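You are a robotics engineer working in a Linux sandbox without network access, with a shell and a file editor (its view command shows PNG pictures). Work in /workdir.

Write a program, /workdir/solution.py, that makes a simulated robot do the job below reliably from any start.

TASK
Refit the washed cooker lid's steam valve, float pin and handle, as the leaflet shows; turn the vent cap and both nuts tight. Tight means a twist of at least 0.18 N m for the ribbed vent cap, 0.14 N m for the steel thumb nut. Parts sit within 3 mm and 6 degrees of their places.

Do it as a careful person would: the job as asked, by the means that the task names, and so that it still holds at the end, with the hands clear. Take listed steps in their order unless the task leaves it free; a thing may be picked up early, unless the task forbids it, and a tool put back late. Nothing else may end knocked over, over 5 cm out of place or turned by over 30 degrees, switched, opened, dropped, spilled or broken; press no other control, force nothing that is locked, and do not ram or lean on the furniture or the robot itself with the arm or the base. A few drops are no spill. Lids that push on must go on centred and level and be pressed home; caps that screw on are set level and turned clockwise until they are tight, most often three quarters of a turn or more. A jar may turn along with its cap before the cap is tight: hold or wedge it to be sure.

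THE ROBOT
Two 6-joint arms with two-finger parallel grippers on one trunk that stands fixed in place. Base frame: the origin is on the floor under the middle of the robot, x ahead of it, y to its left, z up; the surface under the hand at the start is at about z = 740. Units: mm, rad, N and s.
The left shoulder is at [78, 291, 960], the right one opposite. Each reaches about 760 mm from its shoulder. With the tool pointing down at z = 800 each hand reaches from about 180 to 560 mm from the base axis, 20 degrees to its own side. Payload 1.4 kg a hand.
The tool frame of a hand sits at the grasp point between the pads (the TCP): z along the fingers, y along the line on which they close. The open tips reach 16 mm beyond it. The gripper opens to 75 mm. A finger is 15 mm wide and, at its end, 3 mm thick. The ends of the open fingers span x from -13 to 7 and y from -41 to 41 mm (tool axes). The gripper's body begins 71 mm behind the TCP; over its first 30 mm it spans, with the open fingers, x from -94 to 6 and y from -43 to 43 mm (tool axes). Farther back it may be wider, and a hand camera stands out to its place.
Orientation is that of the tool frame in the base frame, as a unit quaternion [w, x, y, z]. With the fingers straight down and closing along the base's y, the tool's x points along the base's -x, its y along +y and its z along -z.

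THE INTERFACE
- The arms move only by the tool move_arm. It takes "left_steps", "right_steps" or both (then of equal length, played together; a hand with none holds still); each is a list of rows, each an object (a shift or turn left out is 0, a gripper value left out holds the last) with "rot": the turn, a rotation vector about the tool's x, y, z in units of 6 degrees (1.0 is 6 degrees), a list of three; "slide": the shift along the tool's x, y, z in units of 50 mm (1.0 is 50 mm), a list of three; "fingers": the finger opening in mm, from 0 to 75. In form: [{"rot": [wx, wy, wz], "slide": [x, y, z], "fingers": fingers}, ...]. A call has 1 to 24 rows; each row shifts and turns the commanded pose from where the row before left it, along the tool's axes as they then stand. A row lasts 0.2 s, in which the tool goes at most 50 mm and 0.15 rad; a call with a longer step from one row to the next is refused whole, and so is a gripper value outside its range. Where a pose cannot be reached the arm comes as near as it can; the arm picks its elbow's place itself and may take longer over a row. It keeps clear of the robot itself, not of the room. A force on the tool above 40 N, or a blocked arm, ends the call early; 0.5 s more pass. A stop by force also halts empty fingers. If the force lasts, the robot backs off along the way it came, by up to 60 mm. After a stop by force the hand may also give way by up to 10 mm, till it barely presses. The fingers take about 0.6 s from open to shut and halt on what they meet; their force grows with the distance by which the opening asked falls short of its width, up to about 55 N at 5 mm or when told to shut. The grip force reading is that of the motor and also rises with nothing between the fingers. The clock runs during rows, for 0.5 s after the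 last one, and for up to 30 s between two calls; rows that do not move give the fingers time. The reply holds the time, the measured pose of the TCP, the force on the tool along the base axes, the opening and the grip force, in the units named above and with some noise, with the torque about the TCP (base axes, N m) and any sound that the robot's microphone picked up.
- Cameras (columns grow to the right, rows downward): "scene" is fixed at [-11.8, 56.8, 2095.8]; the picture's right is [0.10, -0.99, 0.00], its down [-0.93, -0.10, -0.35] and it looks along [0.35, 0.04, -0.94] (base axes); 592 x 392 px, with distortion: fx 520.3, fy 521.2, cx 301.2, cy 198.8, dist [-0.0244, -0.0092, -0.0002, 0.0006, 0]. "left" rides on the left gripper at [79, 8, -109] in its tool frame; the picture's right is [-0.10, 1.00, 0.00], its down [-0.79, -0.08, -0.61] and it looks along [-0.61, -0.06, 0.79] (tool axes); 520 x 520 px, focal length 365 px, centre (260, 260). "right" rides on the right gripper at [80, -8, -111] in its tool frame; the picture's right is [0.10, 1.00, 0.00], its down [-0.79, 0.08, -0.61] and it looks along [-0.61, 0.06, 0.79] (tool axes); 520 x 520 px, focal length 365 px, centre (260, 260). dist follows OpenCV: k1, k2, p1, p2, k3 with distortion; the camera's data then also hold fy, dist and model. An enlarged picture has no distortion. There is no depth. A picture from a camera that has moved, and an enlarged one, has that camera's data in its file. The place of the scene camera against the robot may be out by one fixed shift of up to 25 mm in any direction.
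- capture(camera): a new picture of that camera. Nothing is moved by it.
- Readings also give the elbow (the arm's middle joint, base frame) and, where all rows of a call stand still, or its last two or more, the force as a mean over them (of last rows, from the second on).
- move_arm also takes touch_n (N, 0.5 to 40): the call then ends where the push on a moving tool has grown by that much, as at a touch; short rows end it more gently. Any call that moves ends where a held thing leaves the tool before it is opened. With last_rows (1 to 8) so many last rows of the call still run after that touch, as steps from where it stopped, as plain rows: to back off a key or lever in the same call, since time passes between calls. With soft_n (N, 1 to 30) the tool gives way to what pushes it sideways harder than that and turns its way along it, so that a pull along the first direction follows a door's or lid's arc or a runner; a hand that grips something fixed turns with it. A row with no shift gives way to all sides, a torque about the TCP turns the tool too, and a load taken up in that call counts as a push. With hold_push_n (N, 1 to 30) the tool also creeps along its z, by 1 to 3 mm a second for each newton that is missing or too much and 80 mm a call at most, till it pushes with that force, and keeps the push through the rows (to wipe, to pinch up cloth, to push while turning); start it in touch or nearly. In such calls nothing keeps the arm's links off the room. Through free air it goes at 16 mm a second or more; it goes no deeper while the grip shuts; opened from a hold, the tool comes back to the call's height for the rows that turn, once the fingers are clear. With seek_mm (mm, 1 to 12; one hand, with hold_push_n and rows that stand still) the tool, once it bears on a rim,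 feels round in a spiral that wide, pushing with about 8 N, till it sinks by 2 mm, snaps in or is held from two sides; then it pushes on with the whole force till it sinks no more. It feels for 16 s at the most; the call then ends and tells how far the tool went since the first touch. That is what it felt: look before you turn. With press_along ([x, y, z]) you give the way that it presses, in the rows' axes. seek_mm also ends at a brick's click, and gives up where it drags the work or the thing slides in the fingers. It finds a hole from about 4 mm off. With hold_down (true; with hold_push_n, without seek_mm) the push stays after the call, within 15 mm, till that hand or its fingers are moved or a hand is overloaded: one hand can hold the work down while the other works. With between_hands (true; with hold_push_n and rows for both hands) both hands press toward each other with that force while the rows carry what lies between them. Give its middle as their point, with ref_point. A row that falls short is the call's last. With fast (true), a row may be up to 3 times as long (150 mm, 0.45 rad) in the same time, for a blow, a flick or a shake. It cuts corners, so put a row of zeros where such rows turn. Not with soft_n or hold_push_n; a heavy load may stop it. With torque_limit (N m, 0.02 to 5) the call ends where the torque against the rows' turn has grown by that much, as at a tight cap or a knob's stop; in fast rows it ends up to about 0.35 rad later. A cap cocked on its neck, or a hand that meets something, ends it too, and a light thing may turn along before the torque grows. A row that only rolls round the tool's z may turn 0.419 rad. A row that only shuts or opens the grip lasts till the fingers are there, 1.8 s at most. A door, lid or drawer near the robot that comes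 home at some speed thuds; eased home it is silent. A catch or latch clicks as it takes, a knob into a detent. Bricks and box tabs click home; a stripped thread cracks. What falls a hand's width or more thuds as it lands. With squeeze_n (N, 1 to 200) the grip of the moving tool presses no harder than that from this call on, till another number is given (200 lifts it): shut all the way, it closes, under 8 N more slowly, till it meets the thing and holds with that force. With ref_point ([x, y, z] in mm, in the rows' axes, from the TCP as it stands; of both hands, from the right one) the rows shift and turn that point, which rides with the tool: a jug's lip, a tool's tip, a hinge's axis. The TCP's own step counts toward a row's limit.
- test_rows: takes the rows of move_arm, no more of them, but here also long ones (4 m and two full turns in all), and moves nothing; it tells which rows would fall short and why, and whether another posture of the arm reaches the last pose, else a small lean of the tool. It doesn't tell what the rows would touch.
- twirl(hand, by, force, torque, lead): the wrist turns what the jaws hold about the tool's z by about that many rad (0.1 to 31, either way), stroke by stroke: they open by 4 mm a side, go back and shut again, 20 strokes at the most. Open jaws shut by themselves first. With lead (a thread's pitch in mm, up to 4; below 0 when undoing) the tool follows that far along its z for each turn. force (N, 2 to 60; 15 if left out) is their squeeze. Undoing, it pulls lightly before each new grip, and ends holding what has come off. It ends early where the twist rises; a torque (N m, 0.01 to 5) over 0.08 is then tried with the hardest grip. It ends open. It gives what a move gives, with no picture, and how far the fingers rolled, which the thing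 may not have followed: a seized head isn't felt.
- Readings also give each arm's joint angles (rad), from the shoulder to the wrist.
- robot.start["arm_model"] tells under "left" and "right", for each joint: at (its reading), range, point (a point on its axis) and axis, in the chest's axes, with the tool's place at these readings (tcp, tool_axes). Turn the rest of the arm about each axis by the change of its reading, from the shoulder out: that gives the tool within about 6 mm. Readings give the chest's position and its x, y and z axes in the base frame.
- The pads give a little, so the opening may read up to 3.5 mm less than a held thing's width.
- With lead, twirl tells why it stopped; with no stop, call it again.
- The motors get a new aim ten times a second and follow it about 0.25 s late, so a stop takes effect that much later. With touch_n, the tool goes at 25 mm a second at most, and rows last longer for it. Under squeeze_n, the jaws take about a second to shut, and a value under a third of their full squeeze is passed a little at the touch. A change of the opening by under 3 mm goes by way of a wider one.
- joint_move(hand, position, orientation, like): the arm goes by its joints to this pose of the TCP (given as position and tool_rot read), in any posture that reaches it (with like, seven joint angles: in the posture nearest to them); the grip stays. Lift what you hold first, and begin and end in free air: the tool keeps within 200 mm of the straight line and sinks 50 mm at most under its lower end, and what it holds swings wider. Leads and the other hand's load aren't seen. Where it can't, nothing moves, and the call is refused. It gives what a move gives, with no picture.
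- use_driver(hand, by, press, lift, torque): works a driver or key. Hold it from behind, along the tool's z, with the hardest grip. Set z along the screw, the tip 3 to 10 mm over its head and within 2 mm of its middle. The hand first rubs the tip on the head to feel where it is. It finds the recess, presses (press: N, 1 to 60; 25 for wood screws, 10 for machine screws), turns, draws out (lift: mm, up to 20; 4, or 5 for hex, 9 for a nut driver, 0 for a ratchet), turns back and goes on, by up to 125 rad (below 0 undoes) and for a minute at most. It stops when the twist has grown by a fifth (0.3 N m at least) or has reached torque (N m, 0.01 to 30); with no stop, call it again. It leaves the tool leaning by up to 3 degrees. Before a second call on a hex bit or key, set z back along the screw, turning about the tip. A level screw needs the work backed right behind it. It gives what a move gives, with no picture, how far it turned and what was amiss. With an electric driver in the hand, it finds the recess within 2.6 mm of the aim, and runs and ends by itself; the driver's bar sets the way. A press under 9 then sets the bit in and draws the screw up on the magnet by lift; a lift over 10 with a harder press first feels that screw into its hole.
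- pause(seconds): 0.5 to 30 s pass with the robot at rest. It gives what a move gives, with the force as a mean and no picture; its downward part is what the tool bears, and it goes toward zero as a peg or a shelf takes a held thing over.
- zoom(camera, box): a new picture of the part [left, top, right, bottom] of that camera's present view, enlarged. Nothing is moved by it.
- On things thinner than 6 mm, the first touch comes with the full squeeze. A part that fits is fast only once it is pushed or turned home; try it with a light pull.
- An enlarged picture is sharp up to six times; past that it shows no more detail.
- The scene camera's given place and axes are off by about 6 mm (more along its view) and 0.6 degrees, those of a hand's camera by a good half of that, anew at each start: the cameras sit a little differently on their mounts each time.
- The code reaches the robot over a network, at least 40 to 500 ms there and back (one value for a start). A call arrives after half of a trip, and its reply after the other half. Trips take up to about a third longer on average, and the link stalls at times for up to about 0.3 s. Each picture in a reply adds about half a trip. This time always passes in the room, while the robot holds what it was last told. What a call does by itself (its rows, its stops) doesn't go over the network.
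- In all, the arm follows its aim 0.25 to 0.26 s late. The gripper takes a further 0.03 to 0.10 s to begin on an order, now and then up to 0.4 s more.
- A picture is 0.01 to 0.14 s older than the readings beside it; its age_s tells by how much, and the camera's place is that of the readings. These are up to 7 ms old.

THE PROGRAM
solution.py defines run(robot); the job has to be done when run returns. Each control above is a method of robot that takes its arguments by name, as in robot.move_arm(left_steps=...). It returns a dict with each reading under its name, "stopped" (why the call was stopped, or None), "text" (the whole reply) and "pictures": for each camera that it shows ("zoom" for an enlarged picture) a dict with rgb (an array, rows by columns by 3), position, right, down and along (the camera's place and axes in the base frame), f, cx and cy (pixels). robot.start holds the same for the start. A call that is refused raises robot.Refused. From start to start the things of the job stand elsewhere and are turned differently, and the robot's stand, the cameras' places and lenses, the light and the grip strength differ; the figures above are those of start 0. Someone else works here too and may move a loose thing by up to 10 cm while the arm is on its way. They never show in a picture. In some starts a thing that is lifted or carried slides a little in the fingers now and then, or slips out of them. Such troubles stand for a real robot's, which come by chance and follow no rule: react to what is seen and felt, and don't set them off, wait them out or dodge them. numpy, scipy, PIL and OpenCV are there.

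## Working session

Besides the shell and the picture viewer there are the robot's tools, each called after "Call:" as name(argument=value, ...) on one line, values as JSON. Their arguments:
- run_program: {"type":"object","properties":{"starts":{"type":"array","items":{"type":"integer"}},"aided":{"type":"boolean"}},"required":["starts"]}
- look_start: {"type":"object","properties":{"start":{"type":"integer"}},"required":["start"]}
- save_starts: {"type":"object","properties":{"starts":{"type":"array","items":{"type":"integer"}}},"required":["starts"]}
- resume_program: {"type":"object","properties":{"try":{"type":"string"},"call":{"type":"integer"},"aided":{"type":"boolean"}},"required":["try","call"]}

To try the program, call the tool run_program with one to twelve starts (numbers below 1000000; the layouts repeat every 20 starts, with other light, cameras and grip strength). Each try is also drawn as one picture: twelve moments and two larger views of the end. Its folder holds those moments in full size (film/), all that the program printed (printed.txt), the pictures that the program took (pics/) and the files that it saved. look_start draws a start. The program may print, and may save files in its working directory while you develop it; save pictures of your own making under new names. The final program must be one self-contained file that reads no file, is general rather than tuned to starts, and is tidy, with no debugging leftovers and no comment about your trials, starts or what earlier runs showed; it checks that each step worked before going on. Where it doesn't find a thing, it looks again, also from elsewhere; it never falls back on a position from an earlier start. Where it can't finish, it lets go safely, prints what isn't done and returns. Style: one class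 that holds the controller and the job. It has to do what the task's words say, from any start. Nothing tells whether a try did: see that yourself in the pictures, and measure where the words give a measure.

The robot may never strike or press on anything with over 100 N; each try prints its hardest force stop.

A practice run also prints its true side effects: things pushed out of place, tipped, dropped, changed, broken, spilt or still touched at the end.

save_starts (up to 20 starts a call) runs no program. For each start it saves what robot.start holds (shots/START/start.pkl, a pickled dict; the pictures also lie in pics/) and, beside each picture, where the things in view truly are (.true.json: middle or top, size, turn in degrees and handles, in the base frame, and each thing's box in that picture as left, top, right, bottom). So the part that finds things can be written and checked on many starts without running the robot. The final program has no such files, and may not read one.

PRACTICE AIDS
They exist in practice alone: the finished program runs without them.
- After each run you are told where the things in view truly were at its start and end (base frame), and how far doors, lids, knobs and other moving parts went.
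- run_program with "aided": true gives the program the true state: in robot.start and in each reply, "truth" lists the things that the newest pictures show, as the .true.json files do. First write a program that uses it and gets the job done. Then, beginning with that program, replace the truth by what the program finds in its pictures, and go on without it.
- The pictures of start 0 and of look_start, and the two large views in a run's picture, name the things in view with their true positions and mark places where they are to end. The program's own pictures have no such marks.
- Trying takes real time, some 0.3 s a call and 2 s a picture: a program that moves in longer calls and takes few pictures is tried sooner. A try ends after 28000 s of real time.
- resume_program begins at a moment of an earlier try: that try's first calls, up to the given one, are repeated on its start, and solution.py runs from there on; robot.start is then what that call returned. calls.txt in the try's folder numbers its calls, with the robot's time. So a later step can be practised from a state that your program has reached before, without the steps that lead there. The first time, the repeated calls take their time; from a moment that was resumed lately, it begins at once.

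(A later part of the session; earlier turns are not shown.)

```bash
cd /workdir; cat src/45_search.py src/50_plan.py
```

```text
    # Finding the parts.

    def search(self):
        """Looks over the table view by view, first round where a part was lost, until none is missing."""
        x, y = grid(np.arange(200, self.lid[X, 3] + 196, 20), self.lid[Y, 3] + np.arange(-420, 641, 20))
        cells = np.column_stack([x, y, np.zeros(len(x))])
        cells[:, Z] = self.ground_under(cells)
        weights, examined = np.where(x < 260, 0.15, 1), np.zeros((0, 3))
        if self.lost_at is not None:
            weights = 0.01 * weights + 1 / (1 + (norm(cells[:, :2] - self.lost_at[:2], axis=1) / 70) ** 4)
        for count in range(30):
            arm, pose = self.next_view(cells, weights)
            self.call_on(arm)
            self.travel(arm, pose, OPEN)
            view = self.look(arm)
            fading = np.where(self.covered(view.pose, cells), 0.1, 1)
            for spot in self.blobs(self.masked(view), 0.33 if count < 12 else 0.2):
                away = norm(cells - spot, axis=1)
                on_lid = self.lost_at is None and count < 12 and self.distances(spot[None], self.grounds()[2:])[0] < 9
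                worn = (norm(examined - spot, axis=1) < 12).sum() > 1 + count // 10
                if on_lid or worn or away.min() > 20 or not self.shown(self.masked(view), spot):
                    continue
                whole = self.shown(view, spot + arc(0, 0, 0, 20)) > 0.9
                examined = np.vstack([examined, spot]) if whole else examined
                if not (whole and self.identify(arm, view, spot)):
                    fading[away < 60] = np.maximum(fading[away < 60], 0.5)
                if not self.missing():
                    return
            weights *= fading
        names = ', '.join(part.name for part in self.missing())
        for part in self.parts:
            part.pose = part.pose if self.on_seat(part) else None
        self.setbacks += 8
        raise Setback(f'not to be found: {names}')

    def masked(self, view):
        """The view without the small things that are known."""
        hulls = [apply(pose, hull_points([solid])) for pose, solid in self.things() if solid.half.max() < 50]
        hulls = [hull for hull in hulls if apply(inv(view.pose), hull)[:, Z].min() > 20]
        return Record(**{**vars(view), 'mask': view.mask | self.silhouette(view, hulls, 1)})

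    @staticmethod
    def covered(cameras, cells):
        """Which cells a camera sees well, clear of the fingers."""
        seen = apply(inv(cameras), cells)
        across, down = np.abs(seen[..., X]) / np.maximum(seen[..., Z], 1), seen[..., Y] / np.maximum(seen[..., Z], 1)
        steep = cameras[..., None, Z, 3] - cells[:, Z] > 0.62 * norm(seen, axis=-1)
        return (across < 0.55) & (down > -0.57) & (down < np.where(across < 0.13, 0.03, -0.2)) & (seen[..., Z] < 400) & steep

    def next_view(self, cells, weights):
        """The hand and its pose from which the most weight of cells is seen."""
        options = []
        for arm in self.arms:
            targets = cells[self.random.choice(len(cells), 700, p=weights / weights.sum())]
            distances, headings, tilts = self.random.uniform((250, -70, -35), (370, 70, 40), (700, 3)).T
            poses = self.vantages(arm, targets, distances, headings * DEG, tilts * DEG)
            able = (self.leeway(arm, poses) > 0.08) & (self.clearance(poses, OPEN) > 30)
            gains = able * (self.covered(poses @ arm.eye_error @ arm.mount, cells) @ weights)
            options.append((gains.max() * (1 if arm is self.worker else 0.3), arm, poses[gains.argmax()]))
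        return max(options, key=lambda option: option[0])[1:]

    def blobs(self, view, least):
        """The places in view where edges run all ways, as they do on small things; the clearest first."""
        free = ~cv2.dilate(view.mask.astype(np.uint8), np.ones((9, 9), np.uint8)).astype(bool)
        energy = 0
        for scale, blur in ((1, 5), (2, 6)):
            directions = self.gradients(view, scale).directions * free[::scale, ::scale, None]
            jumble = (cv2.GaussianBlur(norm(directions, axis=2), (0, 0), blur)
                      - norm(cv2.GaussianBlur(directions, (0, 0), blur), axis=2))
            energy = energy + cv2.resize(jumble, free.shape) / 2
        peaks = np.argwhere((energy == cv2.dilate(energy, np.ones((25, 25), np.uint8))) & (energy > least))
        peaks = peaks[((peaks > 12) & (peaks < len(free) - 12)).all(axis=1)]
        for row, column in sorted(peaks, key=lambda peak: -energy[tuple(peak)]):
            ray = view.pose[:3, :3] @ unit(np.r_[(column, row) - view.centre, view.f])
            way = view.pose[:3, 3] + np.arange(100, 500, 2)[:, None] * ray
            near = self.distances(way, self.grounds()) < 7
            if near.any() and ray[Z] < -0.55:
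                yield way[near.argmax()]

    def identify(self, arm, wide, spot):
        """Looks closely at a spot and tells if a part lies there. A missing one gets that pose.

        What was taken for another part within it is missing again.
        """
        finds = self.matches(wide, self.look(arm, spot, 130), spot)
        if not finds:
            return False
        _, part, pose = max(finds, key=lambda find: find[0])
        if part.pose is None:
            solids = [(pose, solid) for solid in part.solids]
            for other in self.parts:
                if other.pose is not None and self.distances(apply(other.pose, other.middle), solids)[0] < 2:
                    other.pose = None
            part.pose = pose
            self.log('FOUND', part.name, apply(pose, part.middle)[0], np.round(lean(pose) / DEG))
        return True

    def matches(self, wide, close, spot):
        """The kinds of loose part that fit what is seen at the spot, each with its evidence and pose."""
        kinds = {part.kind: part for part in [part for part in self.parts if not self.on_seat(part)] + self.missing()}
        red, shade = self.tint(wide, close, [spot + arc(0, 0, 0, 14)])
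        likely, finds = {'red': red > 0.03, 'black': shade < 1.6, 'steel': red < 0.4}, []
        for part in (part for part in kinds.values() if likely[part.colour]):
            bare, spread = close if part.round else wide, self.spread(10, 12)
            view = self.masked(bare)
            fit = self.locate(view, part.shape, self.guesses(part, view, spot, 0), spread, reach=part.radius + 5, keep=3)
            if fit.score > 0.28 * part.clarity:
                guesses = self.guesses(part, view, apply(fit.pose, part.middle)[0], part.radius + 10)
                fit = self.locate(view, part.shape, guesses, spread, reach=0.3 * part.radius + 2, keep=5)
            red, shade = self.tint(wide, view, [apply(fit.pose, hull_points([solid])) for solid in part.solids])
            if part.colour != ('red' if red > 0.2 else 'black' if shade < 1.05 else 'steel'):
                continue
            fit = fit if part.shape.ball else self.polish(view, part, fit)
            pose, points = self.grounded(part, view, fit.pose), apply(fit.pose, part.points)
            shown = self.shown(bare, points) > 0.7 and self.shown(view, points) > 0.5
            self.note(part, fit, pose, (red, shade, shown))
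            if fit.score > 0.68 * part.clarity and shown and pose is not None:
                if self.distances(apply(pose, part.middle), self.things())[0] > 4:
                    finds.append((fit.evidence / view.f, part, pose))
        return finds

    def guesses(self, part, view, spot, around):
        """The part in all its attitudes, with its middle in line with the spot, on each level found around there."""
        levels = np.unique(self.ground_under(spot + arc(0, 0, 0, around, pieces=8)))
        poses = np.vstack([self.resting(part, part.attitudes, *spot[:2], level) for level in levels])
        ray = (spot - view.pose[:3, 3]) / (spot[Z] - view.pose[Z, 3])
        return shift(*np.outer((1, 1, 0) * ray, apply(poses, part.middle)[:, 0, Z] - spot[Z])) @ poses

    def shown(self, view, points):
        """The share of these points that the picture shows."""
        columns, rows = np.clip(self.pixels(view, points) + 1, 0, len(view.rgb) + 1).astype(int).T
        return 1 - np.pad(view.mask, 1, constant_values=True)[rows, columns].mean()

    def note(self, part, fit, pose, *a):
        if fit.score > 0.4:
            self.log('  kind', part.name, round(fit.score, 2), round(fit.marks), pose is not None, np.round(a[0], 2), np.round(lean(fit.pose) / DEG), apply(fit.pose, part.middle)[0])

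    def tint(self, wide, view, hulls):
        """Within these hulls of points: the share of red, and how light the darker pixels are next to the fingers."""
        red, green, _ = view.rgb[self.silhouette(view, hulls, 1) & ~view.mask].T + 10.0
        black = np.median(wide.rgb[wide.mask, 1]) + 10
        return ((red > 1.6 * green).mean(), np.percentile(green, 20) / black) if len(red) else (0.0, 0.0)

    def grounded(self, part, view, pose):
        """Slides a fitted pose along the line of sight onto the ground; None if that lies far off."""
        pose = self.levelled(pose)
        points, ray = apply(pose, part.points), unit(apply(pose, part.middle)[0] - view.pose[:3, 3])
        slides = [(level - points[:, Z].min()) / ray[Z] for level in np.unique(self.ground_under(points))]
        slide = min(slides, key=abs)
        return shift(*slide * ray) @ pose if abs(slide) < 14 else None

    @staticmethod
    def levelled(pose):
        """The pose without its slant, if that is slight."""
        return nudge(pose, np.r_[np.cross(pose[:3, Z], (0, 0, 1)), 0, 0, 0]) if lean(pose) < 3.5 * DEG else pose

    def lose(self, part, place, why):
        part.pose, self.lost_at = None, place[:3, 3]
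        raise Setback(f'the {part.name} {why}')

    # Planning: which hand takes a part how, and whether it must be set down on the way.

    def ratings(self, arm, part, tools, widths, gap, least=0.7):
        """How well the hand can come to these poses and grip there, its fingers open by a gap on each side."""
        leeway, room = np.full((2, *tools.shape[:-2]), -np.inf)
        down = tools[..., Z, Z] < -0.25
        leeway[down] = np.minimum(self.leeway(arm, tools[down]), self.leeway(arm, shift(0, 0, 35) @ tools[down]) + 0.05)
        for width in np.unique(widths):
            able = (leeway > 0) & (widths == width)
            room[able] = np.inf
            for back, shut in ((0, gap), (25, 0)):
                if able.any():
                    left = self.clearance(self.backed(tools[able], back), width + 2 * gap, part, gap=shut)
                    room[able] = np.minimum(room[able], left)
                    able &= room > least
        rating = 1.2 * np.sqrt(np.clip(leeway / 0.25, 0, 1)) + np.minimum(room, 3) / 3 - 2.2
        rating -= 3 * np.maximum(tools[..., Z, Z] + 0.62, 0)
        return np.where(room > least, rating - 0.15 * np.abs(self.joints_for(arm, tools)[..., 5]), -np.inf)

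    def station(self, part, poses, costs, gap=4):
        """Poses of the part that serve alike, with each hand's best one and its rating for each grasp."""
        tools = poses @ part.grasps[:, None]
        ratings = np.array([self.ratings(arm, part, tools, part.widths[:, None], gap) for arm in self.arms]) - costs
        return Record(poses=poses, costs=costs, best=ratings.argmax(axis=2), rating=ratings.max(axis=2))

    def departure(self, part, pose):
        """The station where the part is taken up; a tight fit of the open fingers counts less."""
        wide, narrow = (self.station(part, pose @ part.likenesses, cost, gap) for gap, cost in ((7, 0), (4, 0.6)))
        roomy = wide.rating > narrow.rating
        return Record(poses=wide.poses, best=np.where(roomy, wide.best, narrow.best), gap=np.where(roomy, 7, 4),
                      rating=np.maximum(wide.rating, narrow.rating))

    def landings(self, part, attitude, spot):
        """The poses from which the part comes to rest in this attitude when let go, and the cost of their slant."""
        attitudes = (attitude @ part.likenesses[:, None] @ part.leans).reshape(-1, 4, 4)
        return self.resting(part, attitudes, *spot), 2 * np.tile(lean(part.leans), len(part.likenesses))

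    def seatings(self, part):
        """The poses in which the hand may leave the part on its seat, and the cost of their slant."""
        turned = (part.likenesses[:, None] @ part.slants).reshape(-1, 4, 4)
        return (shift(0, 0, max(1, part.rest - 2)) @ self.lid @ part.seat @ turned,
                12 * np.tile(lean(part.slants), len(part.likenesses)))

    def link(self, part, start, end):
        """The best move of the part from one station to another."""
        values = start.rating + end.rating + part.merits
        hand, grasp = best = np.unravel_index(values.argmax(), values.shape)
        likeness = part.likenesses[start.best[best]]
        return Record(value=values[best], arm=self.arms[hand], width=part.widths[grasp], gap=start.gap[best], end=end,
                      likeness=likeness, grasp=likeness @ part.grasps[grasp], final=False)

    def free_spots(self, part, count):
        """Flat, free places near the robot where the part can be set down."""
        x, y = grid(np.arange(320, 620, 20), np.arange(-360, 440, 20))
        size = np.hypot(*part.points[:, :2].T).max()
        spots = np.column_stack([x, y, np.zeros(len(x))])
        spots[:, Z] = self.ground_under(spots)
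        around = spots[:, None] + arc(0, 0, 0, size + 12, pieces=12)
        flat = (self.ground_under(around.reshape(-1, 3)).reshape(len(spots), -1) == spots[:, 2:]).all(axis=1)
        room = self.distances(spots + (0, 0, 8), self.things(part) + self.grounds()[2:]) - size
        costs = np.hypot(x - 365, 0.3 * y) + 4 * np.maximum(45 - room, 0) + 1e4 * (~flat | (room < 12))
        chosen = []
        for _ in range(count):
            chosen.append(spots[costs.argmin()])
            costs = costs + 1e3 * (norm(spots - chosen[-1], axis=1) < 130)
        return chosen

    def plan(self, part):
        """The first move on the best way of the part to its seat."""
        start = self.departure(part, part.pose)
        seat = self.station(part, *self.seatings(part))
        direct = self.link(part, start, seat)
        direct.final = True
        if direct.value > -2.3:
            return direct
        attitudes = turns(Z, 0, 1 if part.round else 180, 30)
        if part.round and lean(part.pose) > 45 * DEG:
            attitudes = np.vstack([attitudes, turns(Z, 0, 360, 30) @ spin(Y, np.pi / 2)])
        stops = [(attitude, spot) for spot in self.free_spots(part, 3 if len(attitudes) < 7 else 2) for attitude in attitudes]
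        arrivals = [self.station(part, *self.landings(part, *stop)) for stop in stops]
        departures = [self.departure(part, self.resting(part, attitude, *spot)) for attitude, spot in stops]
        onward = np.array([self.link(part, departure, seat).value for departure in departures])
        between = np.array([[self.link(part, departure, arrival).value for arrival in arrivals] for departure in departures])
        for _ in range(3):
            onward = np.maximum(onward, (between + onward).max(axis=1) - 1)
        moves = [self.link(part, start, arrival) for arrival in arrivals]
        values = [move.value + rest - 1 for move, rest in zip(moves, onward)]
        if max(values) > direct.value:
            return moves[int(np.argmax(values))]
        if not np.isfinite(direct.value):
            self.lose(part, part.pose, 'lies where no hand can take it')
        return direct
```

```bash
cd /workdir; cat src/60_hand.py src/90_tail.py; cat dev/t_f.py
```

```text
    # Picking up and putting down.

    def log(self, *words):
        pass

    def screens(self, but):
        """The figures that may hide something on the lid."""
        return [(part.shape, part.pose) for part in self.parts if part is not but and self.on_seat(part)]

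    @staticmethod
    def align(part, pose, near):
        """The likeness of a part's pose that is nearest to another pose of it."""
        if not part.round:
            poses = pose @ part.likenesses
            return poses[norm(offset(near, poses)[:, :3], axis=1).argmin()]
        if part.shape.ball:
            return frame(near[:3, :3], pose[:3, 3])
        axis = np.cross(near[:3, Z], pose[:3, Z])
        turn = unit(axis) * np.arctan2(norm(axis), near[:3, Z] @ pose[:3, Z])
        return nudge(near, np.r_[turn, pose[:3, 3] - near[:3, 3]])

    def sight(self, arm, part, pose, spread, least=0.55):
        """Where the hand's camera sees a part that should be near this pose."""
        view = self.look(arm, apply(pose, part.middle)[0], part.span + 3 * spread[3])
        screens = self.screens(part) + [(LID, self.lid)]
        fit = self.locate(view, part.shape, [pose], spread, 4, screens, 4 * spread[3])
        if spread[3] > 3:
            fit = self.polish(view, part, fit, screens)
        self.log('  sight', part.name, round(fit.score, 2), offset(pose, self.align(part, fit.pose, pose)) / self.spread(1, 1))
        return self.align(part, self.levelled(fit.pose), pose) if fit.score > least * part.clarity else None

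    def pick(self, part):
        """Takes the part up, and returns the move that it is taken for."""
        for _ in range(3):
            move, planned = self.plan(part), part.pose
            arm = move.arm
            self.log('PLAN', part.name, arm.name, round(move.value, 2), 'final' if move.final else 'relay', move.width, move.gap)
            self.call_on(arm)
            self.travel(arm, self.backed(planned @ move.grasp, 50), move.width + 2 * move.gap)
            part.pose = self.sight(arm, part, planned, self.spread(4, 5))
            if part.pose is None:
                self.lose(part, planned, 'is not where it was')
            if norm(offset(planned, part.pose) / self.spread(7, 7)) < 1:
                break
        self.steer(arm, self.backed(part.pose @ move.grasp, 25), 2, 3, 2)
        part.pose = self.sight(arm, part, part.pose, self.spread(2, 2))
        if part.pose is None:
            self.lose(part, planned, 'is not where it was')
        self.steer(arm, self.backed(part.pose @ move.grasp, 8), 1.5, 2, 2)
        self.steer(arm, part.pose @ move.grasp, 1.2, 1.2)
        hold = inv(self.tool(arm)) @ part.pose
        self.clamp(arm, part, move.width)
        arm.held, part.pose = part, None
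        arm.hold = shift(0, -(hold @ move.grasp)[Y, 3], 0) @ hold @ move.likeness
        self.glide(arm, shift(0, 0, 35) @ self.tool(arm))
        self.check_hold(arm)
        return move

    def clamp(self, arm, part, width):
        self.grip(arm, 0, rest=0, squeeze_n=200)
        self.log('  clamp', arm.opening, self.reply[f'{arm.name}_finger_force'])
        if abs(arm.opening + 1 - width) > 4:
            raise Setback(f'the fingers missed the {part.name}')

    def check_hold(self, arm, view=None):
        """Measures how the part sits in the fingers."""
        part = arm.held
        view = view or self.look(arm, apply(self.tool(arm) @ arm.hold, part.middle)[0], part.span)
        inner = Record(**{**vars(view), 'pose': inv(view.tool) @ view.pose, 'mask': None if part.round else view.mask})
        screens = [(finger_screen(arm.opening), np.eye(4))]
        fit = self.locate(inner, part.shape, [arm.hold], self.spread((1.5, 3, 1.5), (2.5, 1.5, 2.5)), 5, screens)
        if fit.score < 0.7 * part.clarity:
            wider = self.locate(inner, part.shape, [arm.hold], self.spread((3, 15, 3), (6, 1.5, 6)), 30, screens, keep=4)
            fit = wider if wider.score > fit.score + 0.05 else fit
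        self.log('  hold', part.name, round(fit.score, 2), offset(arm.hold, self.align(part, fit.pose, arm.hold)) / self.spread(1, 1), fit.pose[:3, 3])
        if fit.score < 0.42 * part.clarity or arm.opening < 4:
            raise Setback(f'the {part.name} is not to be seen in the fingers')
        arm.hold = self.align(part, fit.pose, arm.hold)

    def handiest(self, arm, poses, costs):
        """That one of these poses to which the hand can best bring what it holds."""
        ratings = self.ratings(arm, arm.held, poses @ inv(arm.hold), np.array(arm.opening), 4.5, -2.5) - costs
        if not np.isfinite(ratings.max()):
            raise Setback(f'the {arm.held.name} sits badly in the fingers')
        return poses[ratings.argmax()]

    def let_go(self, arm):
        """Opens the fingers and draws them back and up; wider and farther if one of them lies under the part."""
        arm.held = arm.hold = None
        canted = self.tool(arm)[Z, Y] ** 2
        self.grip(arm, arm.opening + 10 + 18 * canted, rest=2 + int(4 * canted))
        self.glide(arm, self.backed(self.tool(arm), 22 + 28 * canted))
        self.glide(arm, shift(0, 0, 35) @ self.tool(arm), pace=12)

    def set_down(self, arm, poses, costs):
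        """Lays the held part down in one of these poses, to be looked for there."""
        self.travel(arm, shift(0, 0, 30) @ self.handiest(arm, poses, costs) @ inv(arm.hold))
        with suppress(Setback):
            self.check_hold(arm)
        goal = self.handiest(arm, poses, costs) @ inv(arm.hold)
        if norm(offset(self.tool(arm), goal) / self.spread(12, 45)) > 1:
            self.travel(arm, shift(0, 0, 30) @ goal)
        self.steer(arm, shift(0, 0, 7) @ goal, 4, 1.5, 2)
        self.glide(arm, shift(0, 0, -1.5) @ goal, pace=3)
        self.lost_at = goal[:3, 3]
        self.let_go(arm)

    # Seating.

    def misplacement(self, part, pose, lid=None):
        """The turn and shift of a part from its seat."""
        seat = self.align(part, (self.lid if lid is None else lid) @ part.seat, pose)
        return offset(seat, pose)

    def on_seat(self, part):
        """Whether the part is known to sit in its place, or on its thread if it is not tight yet."""
        if part.pose is None:
            return False
        miss = self.misplacement(part, part.pose)
        allowed = part.rest + 2.5 if part.twist and not part.tight else 2.2
        return norm(miss[:3]) < 5 * DEG and norm(miss[3:5]) < 2.5 and abs(miss[5]) < allowed

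    def sight_seat(self, arm, lid):
        """Measures the held part and the lid from one standpoint; returns the lid's pose as seen from there."""
        part = arm.held
        held, seat = apply(self.tool(arm) @ arm.hold, part.middle)[0], (lid @ part.seat)[:3, 3]
        views = [self.look(arm), self.look(arm, (held + seat) / 2, part.span + norm(held - seat))]
        self.check_hold(arm, views[1])
        return self.fit_lid(views, lid, self.screens(part) + [(part.shape, views[1].tool @ arm.hold)])

    def fit_lid(self, views, lid, screens):
        """The lid's pose in a whole view and a close one; where they show too little of it, the pose given."""
        spread = self.spread(0.4, 2.5)
        first = self.refine([(views[0], LID)], lid, self.lid, spread, screens)
        fit = self.refine([(view, LID) for view in views], first.pose, self.lid, spread, screens, (6, 4, 3, 2, 2))
        self.log('  lid', round(first.score, 2), round(fit.score, 2), offset(self.lid, fit.pose) / self.spread(1, 1))
        return fit.pose if fit.score > 0.3 else lid

    def insert(self, arm):
        """Steers the held part over its seat by sight and lowers it, anew until it is seen to go in."""
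        part, lid = arm.held, self.lid
        attitude = self.handiest(arm, *self.seatings(part))[:3, :3]

        def over(height):
            return shift(0, 0, height) @ lid @ frame(attitude, part.seat[:3, 3]) @ inv(arm.hold)

        self.travel(arm, over(part.top + 22))
        lid = self.sight_seat(arm, lid)
        if self.leeway(arm, over(0)) < -0.03 or self.clearance(over(part.rest)[None], arm.opening, part)[0] < -2.5:
            attitude = self.handiest(arm, *self.seatings(part))[:3, :3]
            self.travel(arm, over(part.top + 22))
        self.steer(arm, over(part.top + 12), 2, 3, 2)
        for _ in range(3):
            for _ in range(3):
                self.steer(arm, over(part.top + 5), 0.7, 2)
                lid = self.sight_seat(arm, lid)
                miss = offset(over(0) @ arm.hold, self.tool(arm) @ arm.hold)
                self.log('  miss', miss / self.spread(1, 1))
                if norm(miss[3:5]) < 1.2 and norm(miss[:3]) < 1.5 * DEG:
                    break
            if part.top > part.mouth:
                self.steer(arm, over(part.mouth + 4), 0.8, 2, 3)
            self.glide(arm, over(part.mouth - 7), pace=3)
            aside = np.zeros(2)
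            for radius in (0, 2.0, 3.2):
                if radius:
                    self.rub(arm, shift(*aside, 0) @ over(part.mouth - 8), radius)
                lid = self.sight_seat(arm, lid)
                seen = self.tool(arm) @ arm.hold
                height = (apply(seen, part.points) - apply(self.align(part, lid @ part.seat, seen), part.points))[:, Z].max()
                self.log('PECK', part.name, radius, round(height - part.mouth, 1), self.misplacement(part, seen, lid) / self.spread(1, 1), self.reply[f'{arm.name}_contact_force'])
                miss = self.misplacement(part, seen, lid)[3:5]
                if height < part.mouth - 2.5 and norm(miss) < 4:
                    self.glide(arm, over(part.rest - 2), pace=4)
                    self.let_go(arm)
                    return
                aside -= 0.6 * np.clip(miss, -3, 3)
            self.glide(arm, shift(0, 0, part.top - height + 8) @ self.tool(arm))
        raise Setback(f'the {part.name} will not go in')

    def rub(self, arm, goal, radius):
        """Leads the tool round the goal in a spiral, out to this radius and back."""
        angles = np.arange(47) * 30 * DEG
        radii = np.interp(angles, (0, 5 * np.pi, 7 * np.pi, angles[-1]), (0.5, radius, radius, 0))
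        self.follow(arm, shift(radii * np.cos(angles), radii * np.sin(angles), 0) @ goal)

    def inspect(self, part):
        """Measures a part against the lid, from further standpoints as long as it does not seem seated."""
        arm, seat, earlier = self.worker, self.lid @ part.seat, []
        middle, part.pose = apply(seat, part.middle)[0], None
        for _ in range(3):
            headings, tilts = self.random.uniform((-70, -10), (70, 45), (300, 2)).T * DEG
            poses = self.vantages(arm, middle, 215, headings, tilts)
            costs = np.abs(tilts - 15 * DEG) + 0.5 * norm(offset(self.tool(arm), poses)[:, :3], axis=1)
            for pose in earlier:
                costs += 4 * np.maximum(0.6 - norm(offset(pose, poses)[:, :3], axis=1), 0)
            for shape, at in self.screens(part):
                eyes = apply(inv(at) @ poses @ arm.mount, (0, 0, 0))[:, 0]
                costs += 0.7 * self.hidden(shape, np.repeat(apply(inv(at), middle), len(eyes), axis=0), eyes)
            costs += 100 * ((self.leeway(arm, poses) < 0.05) | (self.clearance(poses, OPEN) < 20))
            earlier.append(poses[costs.argmin()])
            self.travel(arm, earlier[-1], OPEN)
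            views = [self.look(arm), self.look(arm, middle, part.span + 25)]
            lid = self.fit_lid(views, self.lid, self.screens(part) + [(part.shape, seat)])
            seen = lid @ inv(self.lid)
            screens = [(shape, seen @ at) for shape, at in self.screens(part)] + [(LID, lid)]
            guesses = [shift(0, 0, height) @ seen @ seat for height in {0, part.rest, part.mouth}]
            fit = self.locate(views[1], part.shape, guesses, self.spread(4, (1.5, 1.5, 4)), 4, screens, keep=3)
            ray = unit(middle - views[1].pose[:3, 3])
            depth_error = np.clip(self.misplacement(part, fit.pose, lid)[3:5] @ ray[:2] / (ray[:2] @ ray[:2]), -2, 2)
            self.log('INSPECT', part.name, round(fit.score, 2), round(fit.marks), self.misplacement(part, shift(*-depth_error * ray) @ fit.pose, lid) / self.spread(1, 1), round(depth_error, 1))
            if fit.score > 0.55 * part.clarity and self.misplacement(part, fit.pose, lid)[5] > -4:
                part.pose = inv(seen) @ shift(*-depth_error * ray) @ fit.pose
            if self.on_seat(part):
                return
        if part.pose is None:
            self.lose(part, seat, 'is not to be seen on the lid')
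        raise Setback(f'the {part.name} is not in its place')

    # Screwing.

    def plan_stroke(self, part):
        """The hand, its grasp and the turns of the part, clockwise, that make the best stroke."""
        headings, options = turns(Z, 180, -180, -7.5), []
        tools = self.lid @ part.seat @ headings @ part.grasps[:, None]
        for arm in self.arms:
            able = np.isfinite(self.ratings(arm, part, tools, part.widths[:, None], 6)) & (self.leeway(arm, tools) > 0.03)
            runs = np.zeros(able.shape, int)
            for k in range(1, len(headings)):
                runs[:, k] = (runs[:, k - 1] + 1) * able[:, k]
            values = np.where(runs > 4, 1.5 * np.log(runs + 0.1) + part.merits[:, None], -np.inf)
            grasp, last = np.unravel_index(values.argmax(), values.shape)
            options.append((values.max(), arm, grasp, headings[last + 1 - runs[grasp, last]:last + 1]))
        value, arm, grasp, stroke = max(options, key=lambda option: option[0])
        if not np.isfinite(value):
            raise Setback(f'no hand can turn the {part.name}')
        self.log('STROKE', arm.name, len(stroke) * 7.5 - 7.5, 'tilt', round(180 - lean(part.grasps[grasp]) / DEG), inv(part.grasps[grasp])[:3, 3])
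        return arm, part.grasps[grasp], part.widths[grasp], stroke

    def screw(self, part):
        """Turns the cap or a nut stroke by stroke; once it resists, short slow turns try how tight it is."""
        arm, grasp, width, stroke = self.plan_stroke(part)
        half = len(stroke) // 2
        trial = stroke[half] @ turns(Z, 0, -9, -2)
        place = shift(*part.pose[:3, 3])

        def twist():
            return self.reply[f'{arm.name}_moment'][Z]

        self.call_on(arm)
        self.travel(arm, self.backed(place @ stroke[half] @ grasp, 50), width + 13)
        self.follow(arm, self.backed(place @ trial @ grasp, 50), rest=3)
        idle, firm, turned, heading = twist(), 0, 0, half
        self.steer(arm, self.backed(place @ stroke[half] @ grasp, 25), 2, 3, 2)
        place = self.sight_axis(arm, part, place)
        self.steer(arm, self.backed(place @ stroke[half] @ grasp, 8), 1.5, 2, 2)
        while turned < (1.5 * part.turns + 1) * 360:
            path = trial if firm else stroke[heading:]
            self.steer(arm, place @ path[0] @ grasp, 1.2, 1.2, 3)
            self.clamp(arm, part, width)
            options = {'rest': 3} if firm else {'torque_limit': 1.5 * part.twist}
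            stopped = self.follow(arm, shift(0, 0, -1) @ place @ path[1:] @ grasp, **options)
            firm = firm + 1 if stopped or twist() - idle > 1.25 * part.twist else 0
            reached = norm(offset(self.tool(arm), place @ stroke @ grasp)[:, :3], axis=1).argmin()
            turned += max(7.5 * (reached - heading), 30)
            self.log('TURN', part.name, turned, 'firm', firm, bool(stopped), 'twist', round(twist(), 2), round(idle, 2), place[:3, 3] - (self.lid @ part.seat)[:3, 3], self.reply[f'{arm.name}_contact_force'])
            if firm >= (3 if twist() - idle > 2 * part.twist else 5):
                part.tight = True
                self.let_go(arm)
                return
            heading = half if firm else 0
            self.grip(arm, width + 13, rest=0)
            way = np.linspace(reached, heading, abs(reached - heading) + 1).round().astype(int)
            lifts = np.minimum(3 * np.arange(1, len(way) + 1), 8)
            self.follow(arm, shift(0, 0, lifts) @ place @ stroke[way] @ grasp, rest=2)
            place = self.sight_axis(arm, part, place)
        raise Setback(f'the {part.name} turns without getting tight')

    def sight_axis(self, arm, part, place):
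        """Where the part on its thread is seen to be now."""
        seen = self.sight(arm, part, place, self.spread(1, 1.5), 0.42)
        if seen is None:
            raise Setback(f'the {part.name} is not to be seen on its thread')
        return shift(*seen[:3, 3])

    # The job.

    def prepare(self):
        for arm in self.arms[::-1]:
            if not arm.calibrated:
                self.calibrate(arm)
                arm.calibrated = True
        self.centre_on_robot()
        if self.missing():
            self.search()
        left, right = self.parts[-2:]
        if left.pose[Y, 3] < right.pose[Y, 3] and not (self.on_seat(left) or self.on_seat(right)):
            left.pose, right.pose = right.pose, left.pose

    def advance(self, part):
        """Takes the part a step further: onto its seat, to a better place for that, or tight."""
        self.current, part.tight = part, False
        if self.on_seat(part):
            self.screw(part)
        else:
            move = self.pick(part)
            if not move.final:
                return self.set_down(move.arm, move.end.poses, move.end.costs)
            self.insert(move.arm)
        self.inspect(part)

    def free_hand(self):
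        """Takes the working hand off the work; what it still holds is set down."""
        arm = self.worker
        part, tool = arm.held, self.tool(arm)
        if part is not None and arm.opening > 4:
            self.glide(arm, shift(0, 0, 35) @ tool)
            attitudes = [pose for pose in part.attitudes[::1 if part.round else 5] if not 10 * DEG < lean(pose) < 45 * DEG]
            spots = self.free_spots(part, 2)
            stops = [self.landings(part, attitude, spot) for spot in spots for attitude in attitudes]
            stops += [(self.resting(part, tool @ arm.hold[None], *spot), [5]) for spot in spots]
            poses, costs = (np.concatenate(column) for column in zip(*stops))
            return self.set_down(arm, poses, costs + lean(poses))
        if part is not None:
            arm.held, arm.hold, self.lost_at = None, None, tool[:3, 3]
        if tool[Z, 3] < PLATE_Z + 80:
            self.let_go(arm)

    def recover(self):
        """Frees the hand after a setback, and looks whether a part that it left at its seat sits there."""
        arm, part = self.worker, self.current
        at_seat = part is not None and norm((self.tool(arm) - self.lid @ part.seat)[:2, 3]) < 25
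        slipped = arm.held is not None and arm.opening <= 4
        self.free_hand()
        if at_seat and (slipped or self.on_seat(part)):
            self.inspect(part)

    def unfinished(self):
        return [part for part in self.parts if not self.on_seat(part) or part.twist and not part.tight]

    def run(self):
        troubled = False
        for _ in range(70):
            try:
                if troubled:
                    troubled = False
                    self.recover()
                self.prepare()
                if not self.unfinished():
                    break
                self.advance(self.unfinished()[0])
            except (Setback, self.robot.Refused) as trouble:
                print(f'Setback: {trouble}')
                self.log('SETBACK', trouble)
                troubled, self.setbacks = True, self.setbacks + 1
                if self.setbacks > 24:
                    break
        self.stand_down()
        for part in self.unfinished():
            print(f'Not done: the {part.name}')

    def stand_down(self):
        """Lets go of anything still held and takes both hands clear."""
        for step in (self.free_hand, *[lambda arm=arm: self.park(arm) for arm in self.arms]):
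            try:
                step()
            except (Setback, self.robot.Refused) as trouble:
                print(f'Setback: {trouble}')

def run(robot):
    LidFitter(robot).run()


import time,sys,os,re,traceback; sys.path.insert(0,'/workdir/dev')
import devmix
MAXSET,MAXT=10,5200
def run(robot):
    class F(devmix.make(LidFitter,globals())):
        def advance(s,part):
            s.step=part.name;s.save_state(part.name);s.log('cpu',round(time.process_time()));super().advance(part)
        def log(s,*a):
            super().log(*a)
            s.nset=getattr(s,'nset',0)+(a[0]=='SETBACK')
            if not getattr(s,'over',0) and (a[0]=='SETBACK' and s.nset>MAXSET or time.time()-s.t0>MAXT): s.over=1;raise TimeoutError('dev limit')
        def travel(s,*a): s.log('   steer travel');return super().travel(*a)
        def steer(s,*a):
            try: return super().steer(*a)
            except Setback: s.log('TEXT',repr(s.reply['text']));raise
        def calibrate(s,arm): s.step='cal';super().calibrate(arm)
        def search(s): s.step='search';super().search();s.log('searched')
        def pick(s,part): s.step=part.name+' pick';return super().pick(part)
        def insert(s,arm): s.step=arm.held.name+' insert';return super().insert(arm)
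        def inspect(s,part): s.step=part.name+' inspect';return super().inspect(part)
        def screw(s,part): s.step=part.name+' screw';return super().screw(part)
        def set_down(s,arm,*a): s.step=arm.held.name+' down';return super().set_down(arm,*a)
    s=F(robot);s.resume()
    try: s.run();s.log('END',[p.name for p in s.unfinished()],'cpu',round(time.process_time()))
    except Exception: s.log(traceback.format_exc())
    finally: s.flush()
```

```bash
cd /workdir; cat dev/devmix.py; ls runs | tail -15; ls runs/036_start91; cat /tmp/ed.py; grep -n -E "SETBACK|PLAN|FOUND" runs/036_start91/log.txt | cut -c1-200
```

```text
# dev-only mixin: logging, pictures with overlays, checkpoints
import pickle,time,os,json,numpy as np,cv2
np.set_printoptions(precision=2,suppress=True,linewidth=220)
class Count:
    def __init__(s,robot,owner): s._r=robot;s._o=owner;s.start=robot.start;s.Refused=robot.Refused;s.n=0
    def __getattr__(s,k):
        f=getattr(s._r,k)
        def g(**a):
            r=f(**a);s.n+=1
            if r.get('truth'): s._o.truth=r['truth']
            if k not in('zoom','capture'):
                h=a.get('hand') or ('left' if 'left_steps' in a else 'right')
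                if r.get('stopped') or 'sound' in r['text'].lower() or 'hear' in r['text'].lower() or k=='twirl': s._o.log('  CALL',k,'stopped:',r.get('stopped'),r.get(h+'_joint angles'),r.get(h+'_position'),r.get(h+'_contact_force'),'|',[l for l in r['text'].split('\n') if not l.startswith(('left_','right_','chest','clock'))])
            return r
        return g
def make(Base,mod):
  class Dev(Base):
    def __init__(s,robot):
        s.f=open('log.txt','a');s.t0=time.time();s.truth=s.truth0=robot.start.get('truth');s.views=[];s.step='';s.last=None
        os.makedirs('v',exist_ok=True)
        c=Count(robot,s)
        if 'left' not in c.start.get('pictures',{}) or 'right' not in c.start['pictures']: c.start=dict(c.start,pictures=pickle.load(open('/workdir/shots/0/start.pkl','rb'))['pictures'])
        super().__init__(c)
    def log(s,*a): print(f'[{s.robot.n if hasattr(s,"robot") else 0} {time.time()-s.t0:.0f}s]',*a,file=s.f,flush=True)
    def look(s,arm,point=None,span=0.):
        s.flush();v=super().look(arm,point,span);v.id=s.robot.n;v.arm=arm.name;v.fits=[];v.lid=s.lid;v.point=point;v.step=s.step;v.read=arm.read;v.mount=arm.mount;v.reply={k:x for k,x in s.reply.items() if k.startswith(arm.name)};s.last=v;return v
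    def flush(s):
        v=s.last
        if v is not None:
            d={k:x for k,x in vars(v).items() if k not in('maps','mask','rgb')};d['png']=cv2.imencode('.png',v.rgb)[1]
            pickle.dump(d,open(f'v/{v.id:04d}.pkl','wb'))
        s.last=None
    def refine(s,sights,pose,guess,spread,screens=(),*a,**k):
        r=super().refine(sights,pose,guess,spread,screens,*a,**k)
        for v,shape in sights:
            if hasattr(v,'fits'):
                name='lid' if shape is mod['LID'] else next((p.name for p in s.parts if p.shape is shape),'other')
                v.fits.append(dict(name=name,pose=r.pose,score=r.score,spots=s.edge_marks(v,shape,r.pose,5,screens)[1].astype(np.float32)))
        return r
    def save_state(s,tag='',**extra):
        s.take(s.robot.pause(seconds=0.5))
        st=dict(lid=s.lid,arms=s.arms,worker=s.worker and s.worker.name,lost_at=s.lost_at,parts=[{k:x for k,x in vars(p).items() if k in('name','pose','tight')} for p in s.parts],n=s.robot.n,truth0=s.truth0,tag=tag,extra=extra)
        pickle.dump(st,open(f'state_{s.robot.n}_{s.reply["clock"]:.1f}.pkl','wb'));s.log('STATE',s.robot.n,tag)
    def resume(s):
        import glob,re
        s.n=int(re.search(r'start(\d+)',os.getcwd())[1]);s.tag=None;c=s.reply['clock']
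        if c<1: return False
        F=glob.glob(f'/workdir/runs/*_start{s.n}/state_*_*.pkl');path=min(F,key=lambda f:abs(float(f[:-4].split('_')[-1])-c))
        s.log('RESUME',path,c)
        st=pickle.load(open(path,'rb'));s.tag=st['tag'];s.extra=st['extra'];s.lid=st['lid'];s.arms=[type(a)(**{**vars(a),**vars(b)}) for a,b in zip(s.arms,st['arms'])];s.robot.n=st['n'];s.truth0=st['truth0']
        for p,d in zip(s.parts,st['parts']):
            for k,x in d.items():
                if k in('pose','tight'): setattr(p,k,x)
        s.worker=next((a for a in s.arms if a.name==st.get('worker')),None);s.lost_at=st.get('lost_at')
        for a in s.arms:
            if a.held is not None: a.held=next(p for p in s.parts if p.name==a.held.name)
        return True
  return Dev
035_start75
035_start77
035_start78
036_start81
036_start82
036_start83
036_start84
036_start85
036_start86
036_start88
036_start89
036_start91
036_start93
036_start97
036_start98
calls.txt
film
film.png
log.txt
pics
printed.txt
solution.py
state_1038_1594.2.pkl
state_145_262.7.pkl
state_196_323.6.pkl
state_235_366.6.pkl
state_274_414.0.pkl
state_314_459.3.pkl
state_412_619.9.pkl
state_455_672.0.pkl
state_488_727.2.pkl
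state_529_796.5.pkl
state_561_848.1.pkl
state_600_913.7.pkl
state_640_981.7.pkl
state_678_1044.1.pkl
state_717_1106.5.pkl
state_749_1159.2.pkl
state_807_1220.8.pkl
state_860_1277.8.pkl
state_992_1540.5.pkl
v
import re
def sub(f,a,b,n=1):
    p='/workdir/src/'+f;s=open(p).read();assert s.count(a)>=1 and (n==0 or s.count(a)==n),(f,a,s.count(a));open(p,'w').write(s.replace(a,b))
24:[83 201s] FOUND float pin [360.07  84.86 751.5 ] 0.0
26:[84 230s] FOUND vent cap [466.46 278.42 771.5 ] 0.0
28:[85 238s] FOUND right nut [349.24 -19.46 747.5 ] 0.0
30:[86 254s] FOUND sealing ring [296.01 217.31 744.  ] 0.0
36:[98 343s] FOUND valve body [522.89 177.06 766.  ] 0.0
41:[103 381s] FOUND handle [ 356.68 -217.41  751.03] 94.0
45:[114 438s] FOUND valve ball [459.75 432.02 760.  ] 0.0
55:[144 538s] FOUND left nut [ 541.37 -330.93  747.5 ] 0.0
59:[145 542s] PLAN sealing ring left -1.68 final 55.0 7
94:[196 640s] PLAN valve body left -1.02 final 33.8 7
120:[235 704s] PLAN valve ball left -1.47 final 16 7
146:[274 773s] PLAN vent cap left -0.23 final 51.6 7
232:[412 1050s] PLAN float pin right -1.07 final 15.8 7
260:[455 1129s] PLAN handle right -2.73 relay 12.0 7
275:[487 1186s] FOUND handle [ 269.44 -306.06  750.88] 95.0
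279:[488 1197s] PLAN handle right -2.67 relay 12.0 7
295:[511 1240s] SETBACK the right hand falls short of its goal
301:[528 1282s] FOUND handle [ 319.48 -301.6   751.35] 94.0
305:[529 1290s] PLAN handle right -2.62 relay 12.0 7
320:[560 1349s] FOUND handle [ 257.92 -309.94  751.36] 94.0
324:[561 1360s] PLAN handle right -2.69 relay 12.0 7
338:[582 1399s] SETBACK the right hand falls short of its goal
344:[599 1436s] FOUND handle [ 320.66 -300.37  751.13] 95.0
348:[600 1448s] PLAN handle right -2.6 relay 12.0 7
362:[621 1489s] SETBACK the right hand falls short of its goal
368:[639 1530s] FOUND handle [ 319.71 -300.51  751.17] 95.0
372:[640 1539s] PLAN handle right -2.6 relay 12.0 7
386:[661 1580s] SETBACK the right hand falls short of its goal
392:[677 1611s] FOUND handle [ 317.89 -300.32  752.55] 95.0
396:[678 1620s] PLAN handle right -2.6 relay 12.0 7
411:[700 1662s] SETBACK the right hand falls short of its goal
417:[716 1697s] FOUND handle [ 319.06 -300.17  751.35] 94.0
421:[717 1708s] PLAN handle right -2.6 relay 12.0 7
436:[748 1770s] FOUND handle [ 301.49 -394.5   759.9 ] 0.0
440:[749 1773s] PLAN handle right -0.31 final 18.0 7
483:[807 1861s] PLAN left nut right -0.67 final 21.72 7
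589:[992 2338s] PLAN right nut right -0.68 final 21.72 7
```

```bash
cd /workdir; sed -n 255,345p runs/036_start91/log.txt | cut -c1-260; sed -n 480,515p runs/036_start91/calls.txt | cut -c1-200
```

```text
[449 1114s]    steer travel
[454 1119s]   lid 0.8 0.85 [ 0.09 -0.19 -0.82  0.73  0.   -0.43]
[454 1119s] INSPECT float pin 0.69 79 [-0.61  0.91 -0.    0.11 -0.19 -0.89] 0.3
[455 1120s] STATE 455 handle
[455 1120s] cpu 116
[455 1129s] PLAN handle right -2.73 relay 12.0 7
[455 1129s]    steer travel
[459 1137s]   sight handle 0.77 [ 0.07 -0.87  0.43 -0.14 -0.98 -2.67]
[461 1139s]    steer [-0.02  0.12 -0.04 -0.7  -0.58 -0.73] sag [-0.36 -1.4  -0.5  -0.66 -0.95  1.42]
[462 1141s]   sight handle 0.72 [-0.   -0.12 -0.06  0.3  -0.27 -0.4 ]
[464 1143s]    steer [-0.03 -0.01 -0.22  0.01 -0.53  0.06] sag [-0.92 -0.89  0.4  -1.19 -1.17  1.14]
[466 1145s]    steer [-0.12  0.21  0.15  0.66 -0.25 -0.42] sag [-1.43 -1.15  0.66 -1.37 -0.68  2.12]
[467 1145s]   clamp 11.2 55.5
[469 1149s]   hold handle 0.81 [ 0.37  0.16  0.84  0.5   0.45 -1.25] [  1.67 -33.51  10.33]
[469 1149s]    steer travel
[474 1160s]   hold handle 0.81 [ 0.19 -0.1  -0.07 -0.08  0.03  0.03] [  1.59 -33.49  10.36]
[476 1163s]    steer [ 0.83  0.62 -0.12 -0.57  1.76  1.7 ] sag [-1.99  1.03 -1.98  1.09 -0.77  0.46]
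[477 1165s]    steer [ 0.15  0.42 -0.14 -0.61  1.33  1.36] sag [-1.13  3.45 -3.05  4.29 -3.57 -0.69]
[481 1171s]    steer travel
[487 1185s]   kind handle 0.72 126 True [0.   0.74 1.  ] 95.0 [ 269.63 -306.92  749.9 ]
[487 1186s] FOUND handle [ 269.44 -306.06  750.88] 95.0
[487 1186s] searched
[488 1188s] STATE 488 handle
[488 1188s] cpu 128
[488 1197s] PLAN handle right -2.67 relay 12.0 7
[488 1197s]    steer travel
[492 1205s]   sight handle 0.84 [ 1.46 -1.1   0.19 -0.4  -0.03 -2.93]
[494 1207s]    steer [-0.08 -0.05  0.21  1.4  -0.16 -0.47] sag [-0.27  1.09 -0.03  2.72 -4.31  2.51]
[495 1209s]   sight handle 0.69 [ 0.02  0.09 -0.31  0.34  0.01  0.12]
[497 1211s]    steer [-0.07  0.04 -0.2   0.64 -0.83  0.14] sag [ 0.16  3.17 -1.88  2.05 -3.72  1.46]
[499 1213s]    steer [-0.09 -0.42  0.18  3.56 -0.29  1.3 ] sag [-1.09  3.83 -3.21  3.   -3.25  1.63]
[500 1214s]    steer [ 0.04  0.01 -0.01 -1.73  0.32 -0.86] sag [-0.82  3.13 -6.41  4.27 -2.71  0.71]
[501 1215s]    steer [ 0.01 -0.11 -0.01 -0.65  0.22 -0.1 ] sag [-0.55  2.68 -3.23  1.6  -2.96  1.01]
[502 1216s]   clamp 11.1 56.0
[504 1221s]   hold handle 0.81 [ 1.12  0.08  0.3  -0.45  0.34 -0.99] [  1.2  -33.65  10.16]
[504 1221s]    steer travel
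[507 1230s]   hold handle 0.82 [ 0.27  0.24 -0.06  0.44  0.41 -0.9 ] [  1.64 -33.24   9.26]
[507 1230s]    steer travel
[510 1236s]    steer [ 10.85 -14.81  -9.73  20.3  -15.74 -26.17] sag [-0.28  1.54 -1.35  0.15 -3.04  1.35]
[511 1240s]    steer [ 10.8  -15.    -9.5   20.7  -16.24 -25.82] sag [-0.28  1.54 -1.35  0.15 -3.04  1.35]
[511 1240s] SETBACK the right hand falls short of its goal
[512 1243s]    steer travel
[516 1253s]   hold handle 0.81 [ 0.26 -0.16  0.26 -0.21 -0.31  0.73] [  1.42 -33.55   9.98]
[518 1255s]    steer [ 0.25 -0.14  0.12  0.37  0.85  0.55] sag [0. 0. 0. 0. 0. 0.]
[522 1260s]    steer travel
[528 1281s]   kind handle 0.76 123 True [0.   0.74 1.  ] 94.0 [ 320.63 -299.78  748.81]
[528 1282s] FOUND handle [ 319.48 -301.6   751.35] 94.0
[528 1282s] searched
[529 1284s] STATE 529 handle
[529 1284s] cpu 144
[529 1290s] PLAN handle right -2.62 relay 12.0 7
[529 1290s]    steer travel
[533 1298s]   sight handle 0.78 [-2.01  0.07  0.14  1.18  0.8  -2.09]
[535 1299s]    steer [-0.14 -0.13 -0.18  0.57 -0.51 -0.01] sag [ 0.32 -1.16  0.21 -0.2  -1.64 -0.54]
[536 1301s]   sight handle 0.73 [ 0.55  0.03 -0.02 -0.08  0.04 -0.45]
[538 1303s]    steer [-0.19 -0.01 -0.1  -0.43 -0.27  0.54] sag [ 0.11 -0.91  0.11 -1.02 -0.32  0.19]
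[540 1305s]    steer [ 0.04  0.01 -0.08 -0.07 -0.25 -0.23] sag [ 0.68 -2.17  0.5   0.06  1.27  1.06]
[541 1306s]   clamp 10.9 56.3
[543 1310s]   hold handle 0.82 [ 0.04  0.12  0.23  0.41  0.51 -0.78] [  1.6  -33.49  10.46]
[543 1310s]    steer travel
[548 1321s]   hold handle 0.8 [ 0.18 -0.09  0.14  0.03 -0.    0.01] [  1.63 -33.49  10.47]
[550 1325s]    steer [ 0.67  0.75 -0.42 -0.78  0.38  2.43] sag [ 0.07 -1.87  0.68 -0.39  0.94  1.06]
[551 1327s]    steer [-0.19 -0.65  0.02  1.09 -1.29  0.6 ] sag [-1.2  -1.67  0.89  2.81 -0.84  2.32]
[555 1335s]    steer travel
[560 1348s]   kind handle 0.64 102 True [0.   0.84 1.  ] 94.0 [ 257.78 -309.53  751.9 ]
[560 1349s] FOUND handle [ 257.92 -309.94  751.36] 94.0
[560 1349s] searched
[561 1351s] STATE 561 handle
[561 1351s] cpu 154
[561 1360s] PLAN handle right -2.69 relay 12.0 7
[561 1360s]    steer travel
[565 1369s]   sight handle 0.8 [ 0.26 -1.17  0.5  -0.72 -0.41 -2.56]
[567 1371s]    steer [ 0.07 -0.02  0.    0.25  0.2   0.38] sag [-2.05 -2.67 -0.55  4.47 -1.21 -0.88]
[568 1373s]   sight handle 0.71 [-0.98  1.2  -0.31  0.51  0.33  0.35]
[570 1375s]    steer [-0.04  0.03  0.35 -0.2  -0.65 -0.38] sag [-2.02 -2.97 -1.04  5.17 -1.71 -0.9 ]
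[572 1376s]    steer [-0.18 -0.2  -0.31  0.64 -0.47 -0.45] sag [-2.53 -2.31 -0.94  4.41 -1.28 -3.82]
[573 1377s]   clamp 11.0 55.9
[575 1381s]   hold handle 0.79 [ 0.81 -0.06  0.61  0.54  0.36 -0.3 ] [  0.9  -33.63  11.15]
[575 1381s]    steer travel
[578 1389s]   hold handle 0.81 [ 0.07  0.28 -0.23  0.43  0.42 -1.03] [  1.34 -33.21  10.12]
[578 1389s]    steer travel
[581 1396s]    steer [  9.53 -15.58  -8.04  21.65 -14.47 -27.73] sag [-2.83 -2.21 -0.42  2.47 -0.23 -1.9 ]
[582 1399s]    steer [  9.3  -15.44  -8.22  22.71 -15.35 -27.3 ] sag [-2.83 -2.21 -0.42  2.47 -0.23 -1.9 ]
[582 1399s] SETBACK the right hand falls short of its goal
[583 1402s]    steer travel
[587 1411s]   hold handle 0.82 [ 0.06 -0.14  0.07 -0.34 -0.4   0.76] [  1.   -33.61  10.88]
[589 1415s]    steer [ 0.18  0.12 -0.05  0.27  0.32  0.04] sag [0. 0. 0. 0. 0. 0.]
[593 1420s]    steer travel
[599 1436s]   kind handle 0.72 116 True [0.   0.79 1.  ] 95.0 [ 321.77 -301.67  748.88]
[599 1436s] FOUND handle [ 320.66 -300.37  751.13] 95.0
[599 1436s] searched
480 712.2 s move_arm
481 713.6 s move_arm
482 719.3 s move_arm
483 720.3 s move_arm
484 721.1 s joint_move
485 722.2 s pause
486 722.3 s capture
487 722.6 s zoom
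488 727.2 s pause
489 736.5 s move_arm
490 737.3 s joint_move
491 738.4 s pause
492 738.5 s zoom
493 739.6 s joint_move
494 741.3 s move_arm
495 741.4 s zoom
496 742.5 s joint_move
497 744.0 s move_arm
498 744.8 s joint_move
499 745.8 s move_arm
500 746.8 s move_arm
501 747.8 s move_arm
502 748.8 s move_arm
503 750.8 s move_arm
504 750.9 s zoom
505 755.5 s move_arm
506 756.6 s pause
507 756.7 s zoom
508 758.9 s move_arm
509 760.1 s pause
510 762.4 s move_arm
511 765.8 s move_arm
512 768.2 s move_arm
513 772.6 s move_arm
514 773.5 s joint_move
515 774.6 s pause
```

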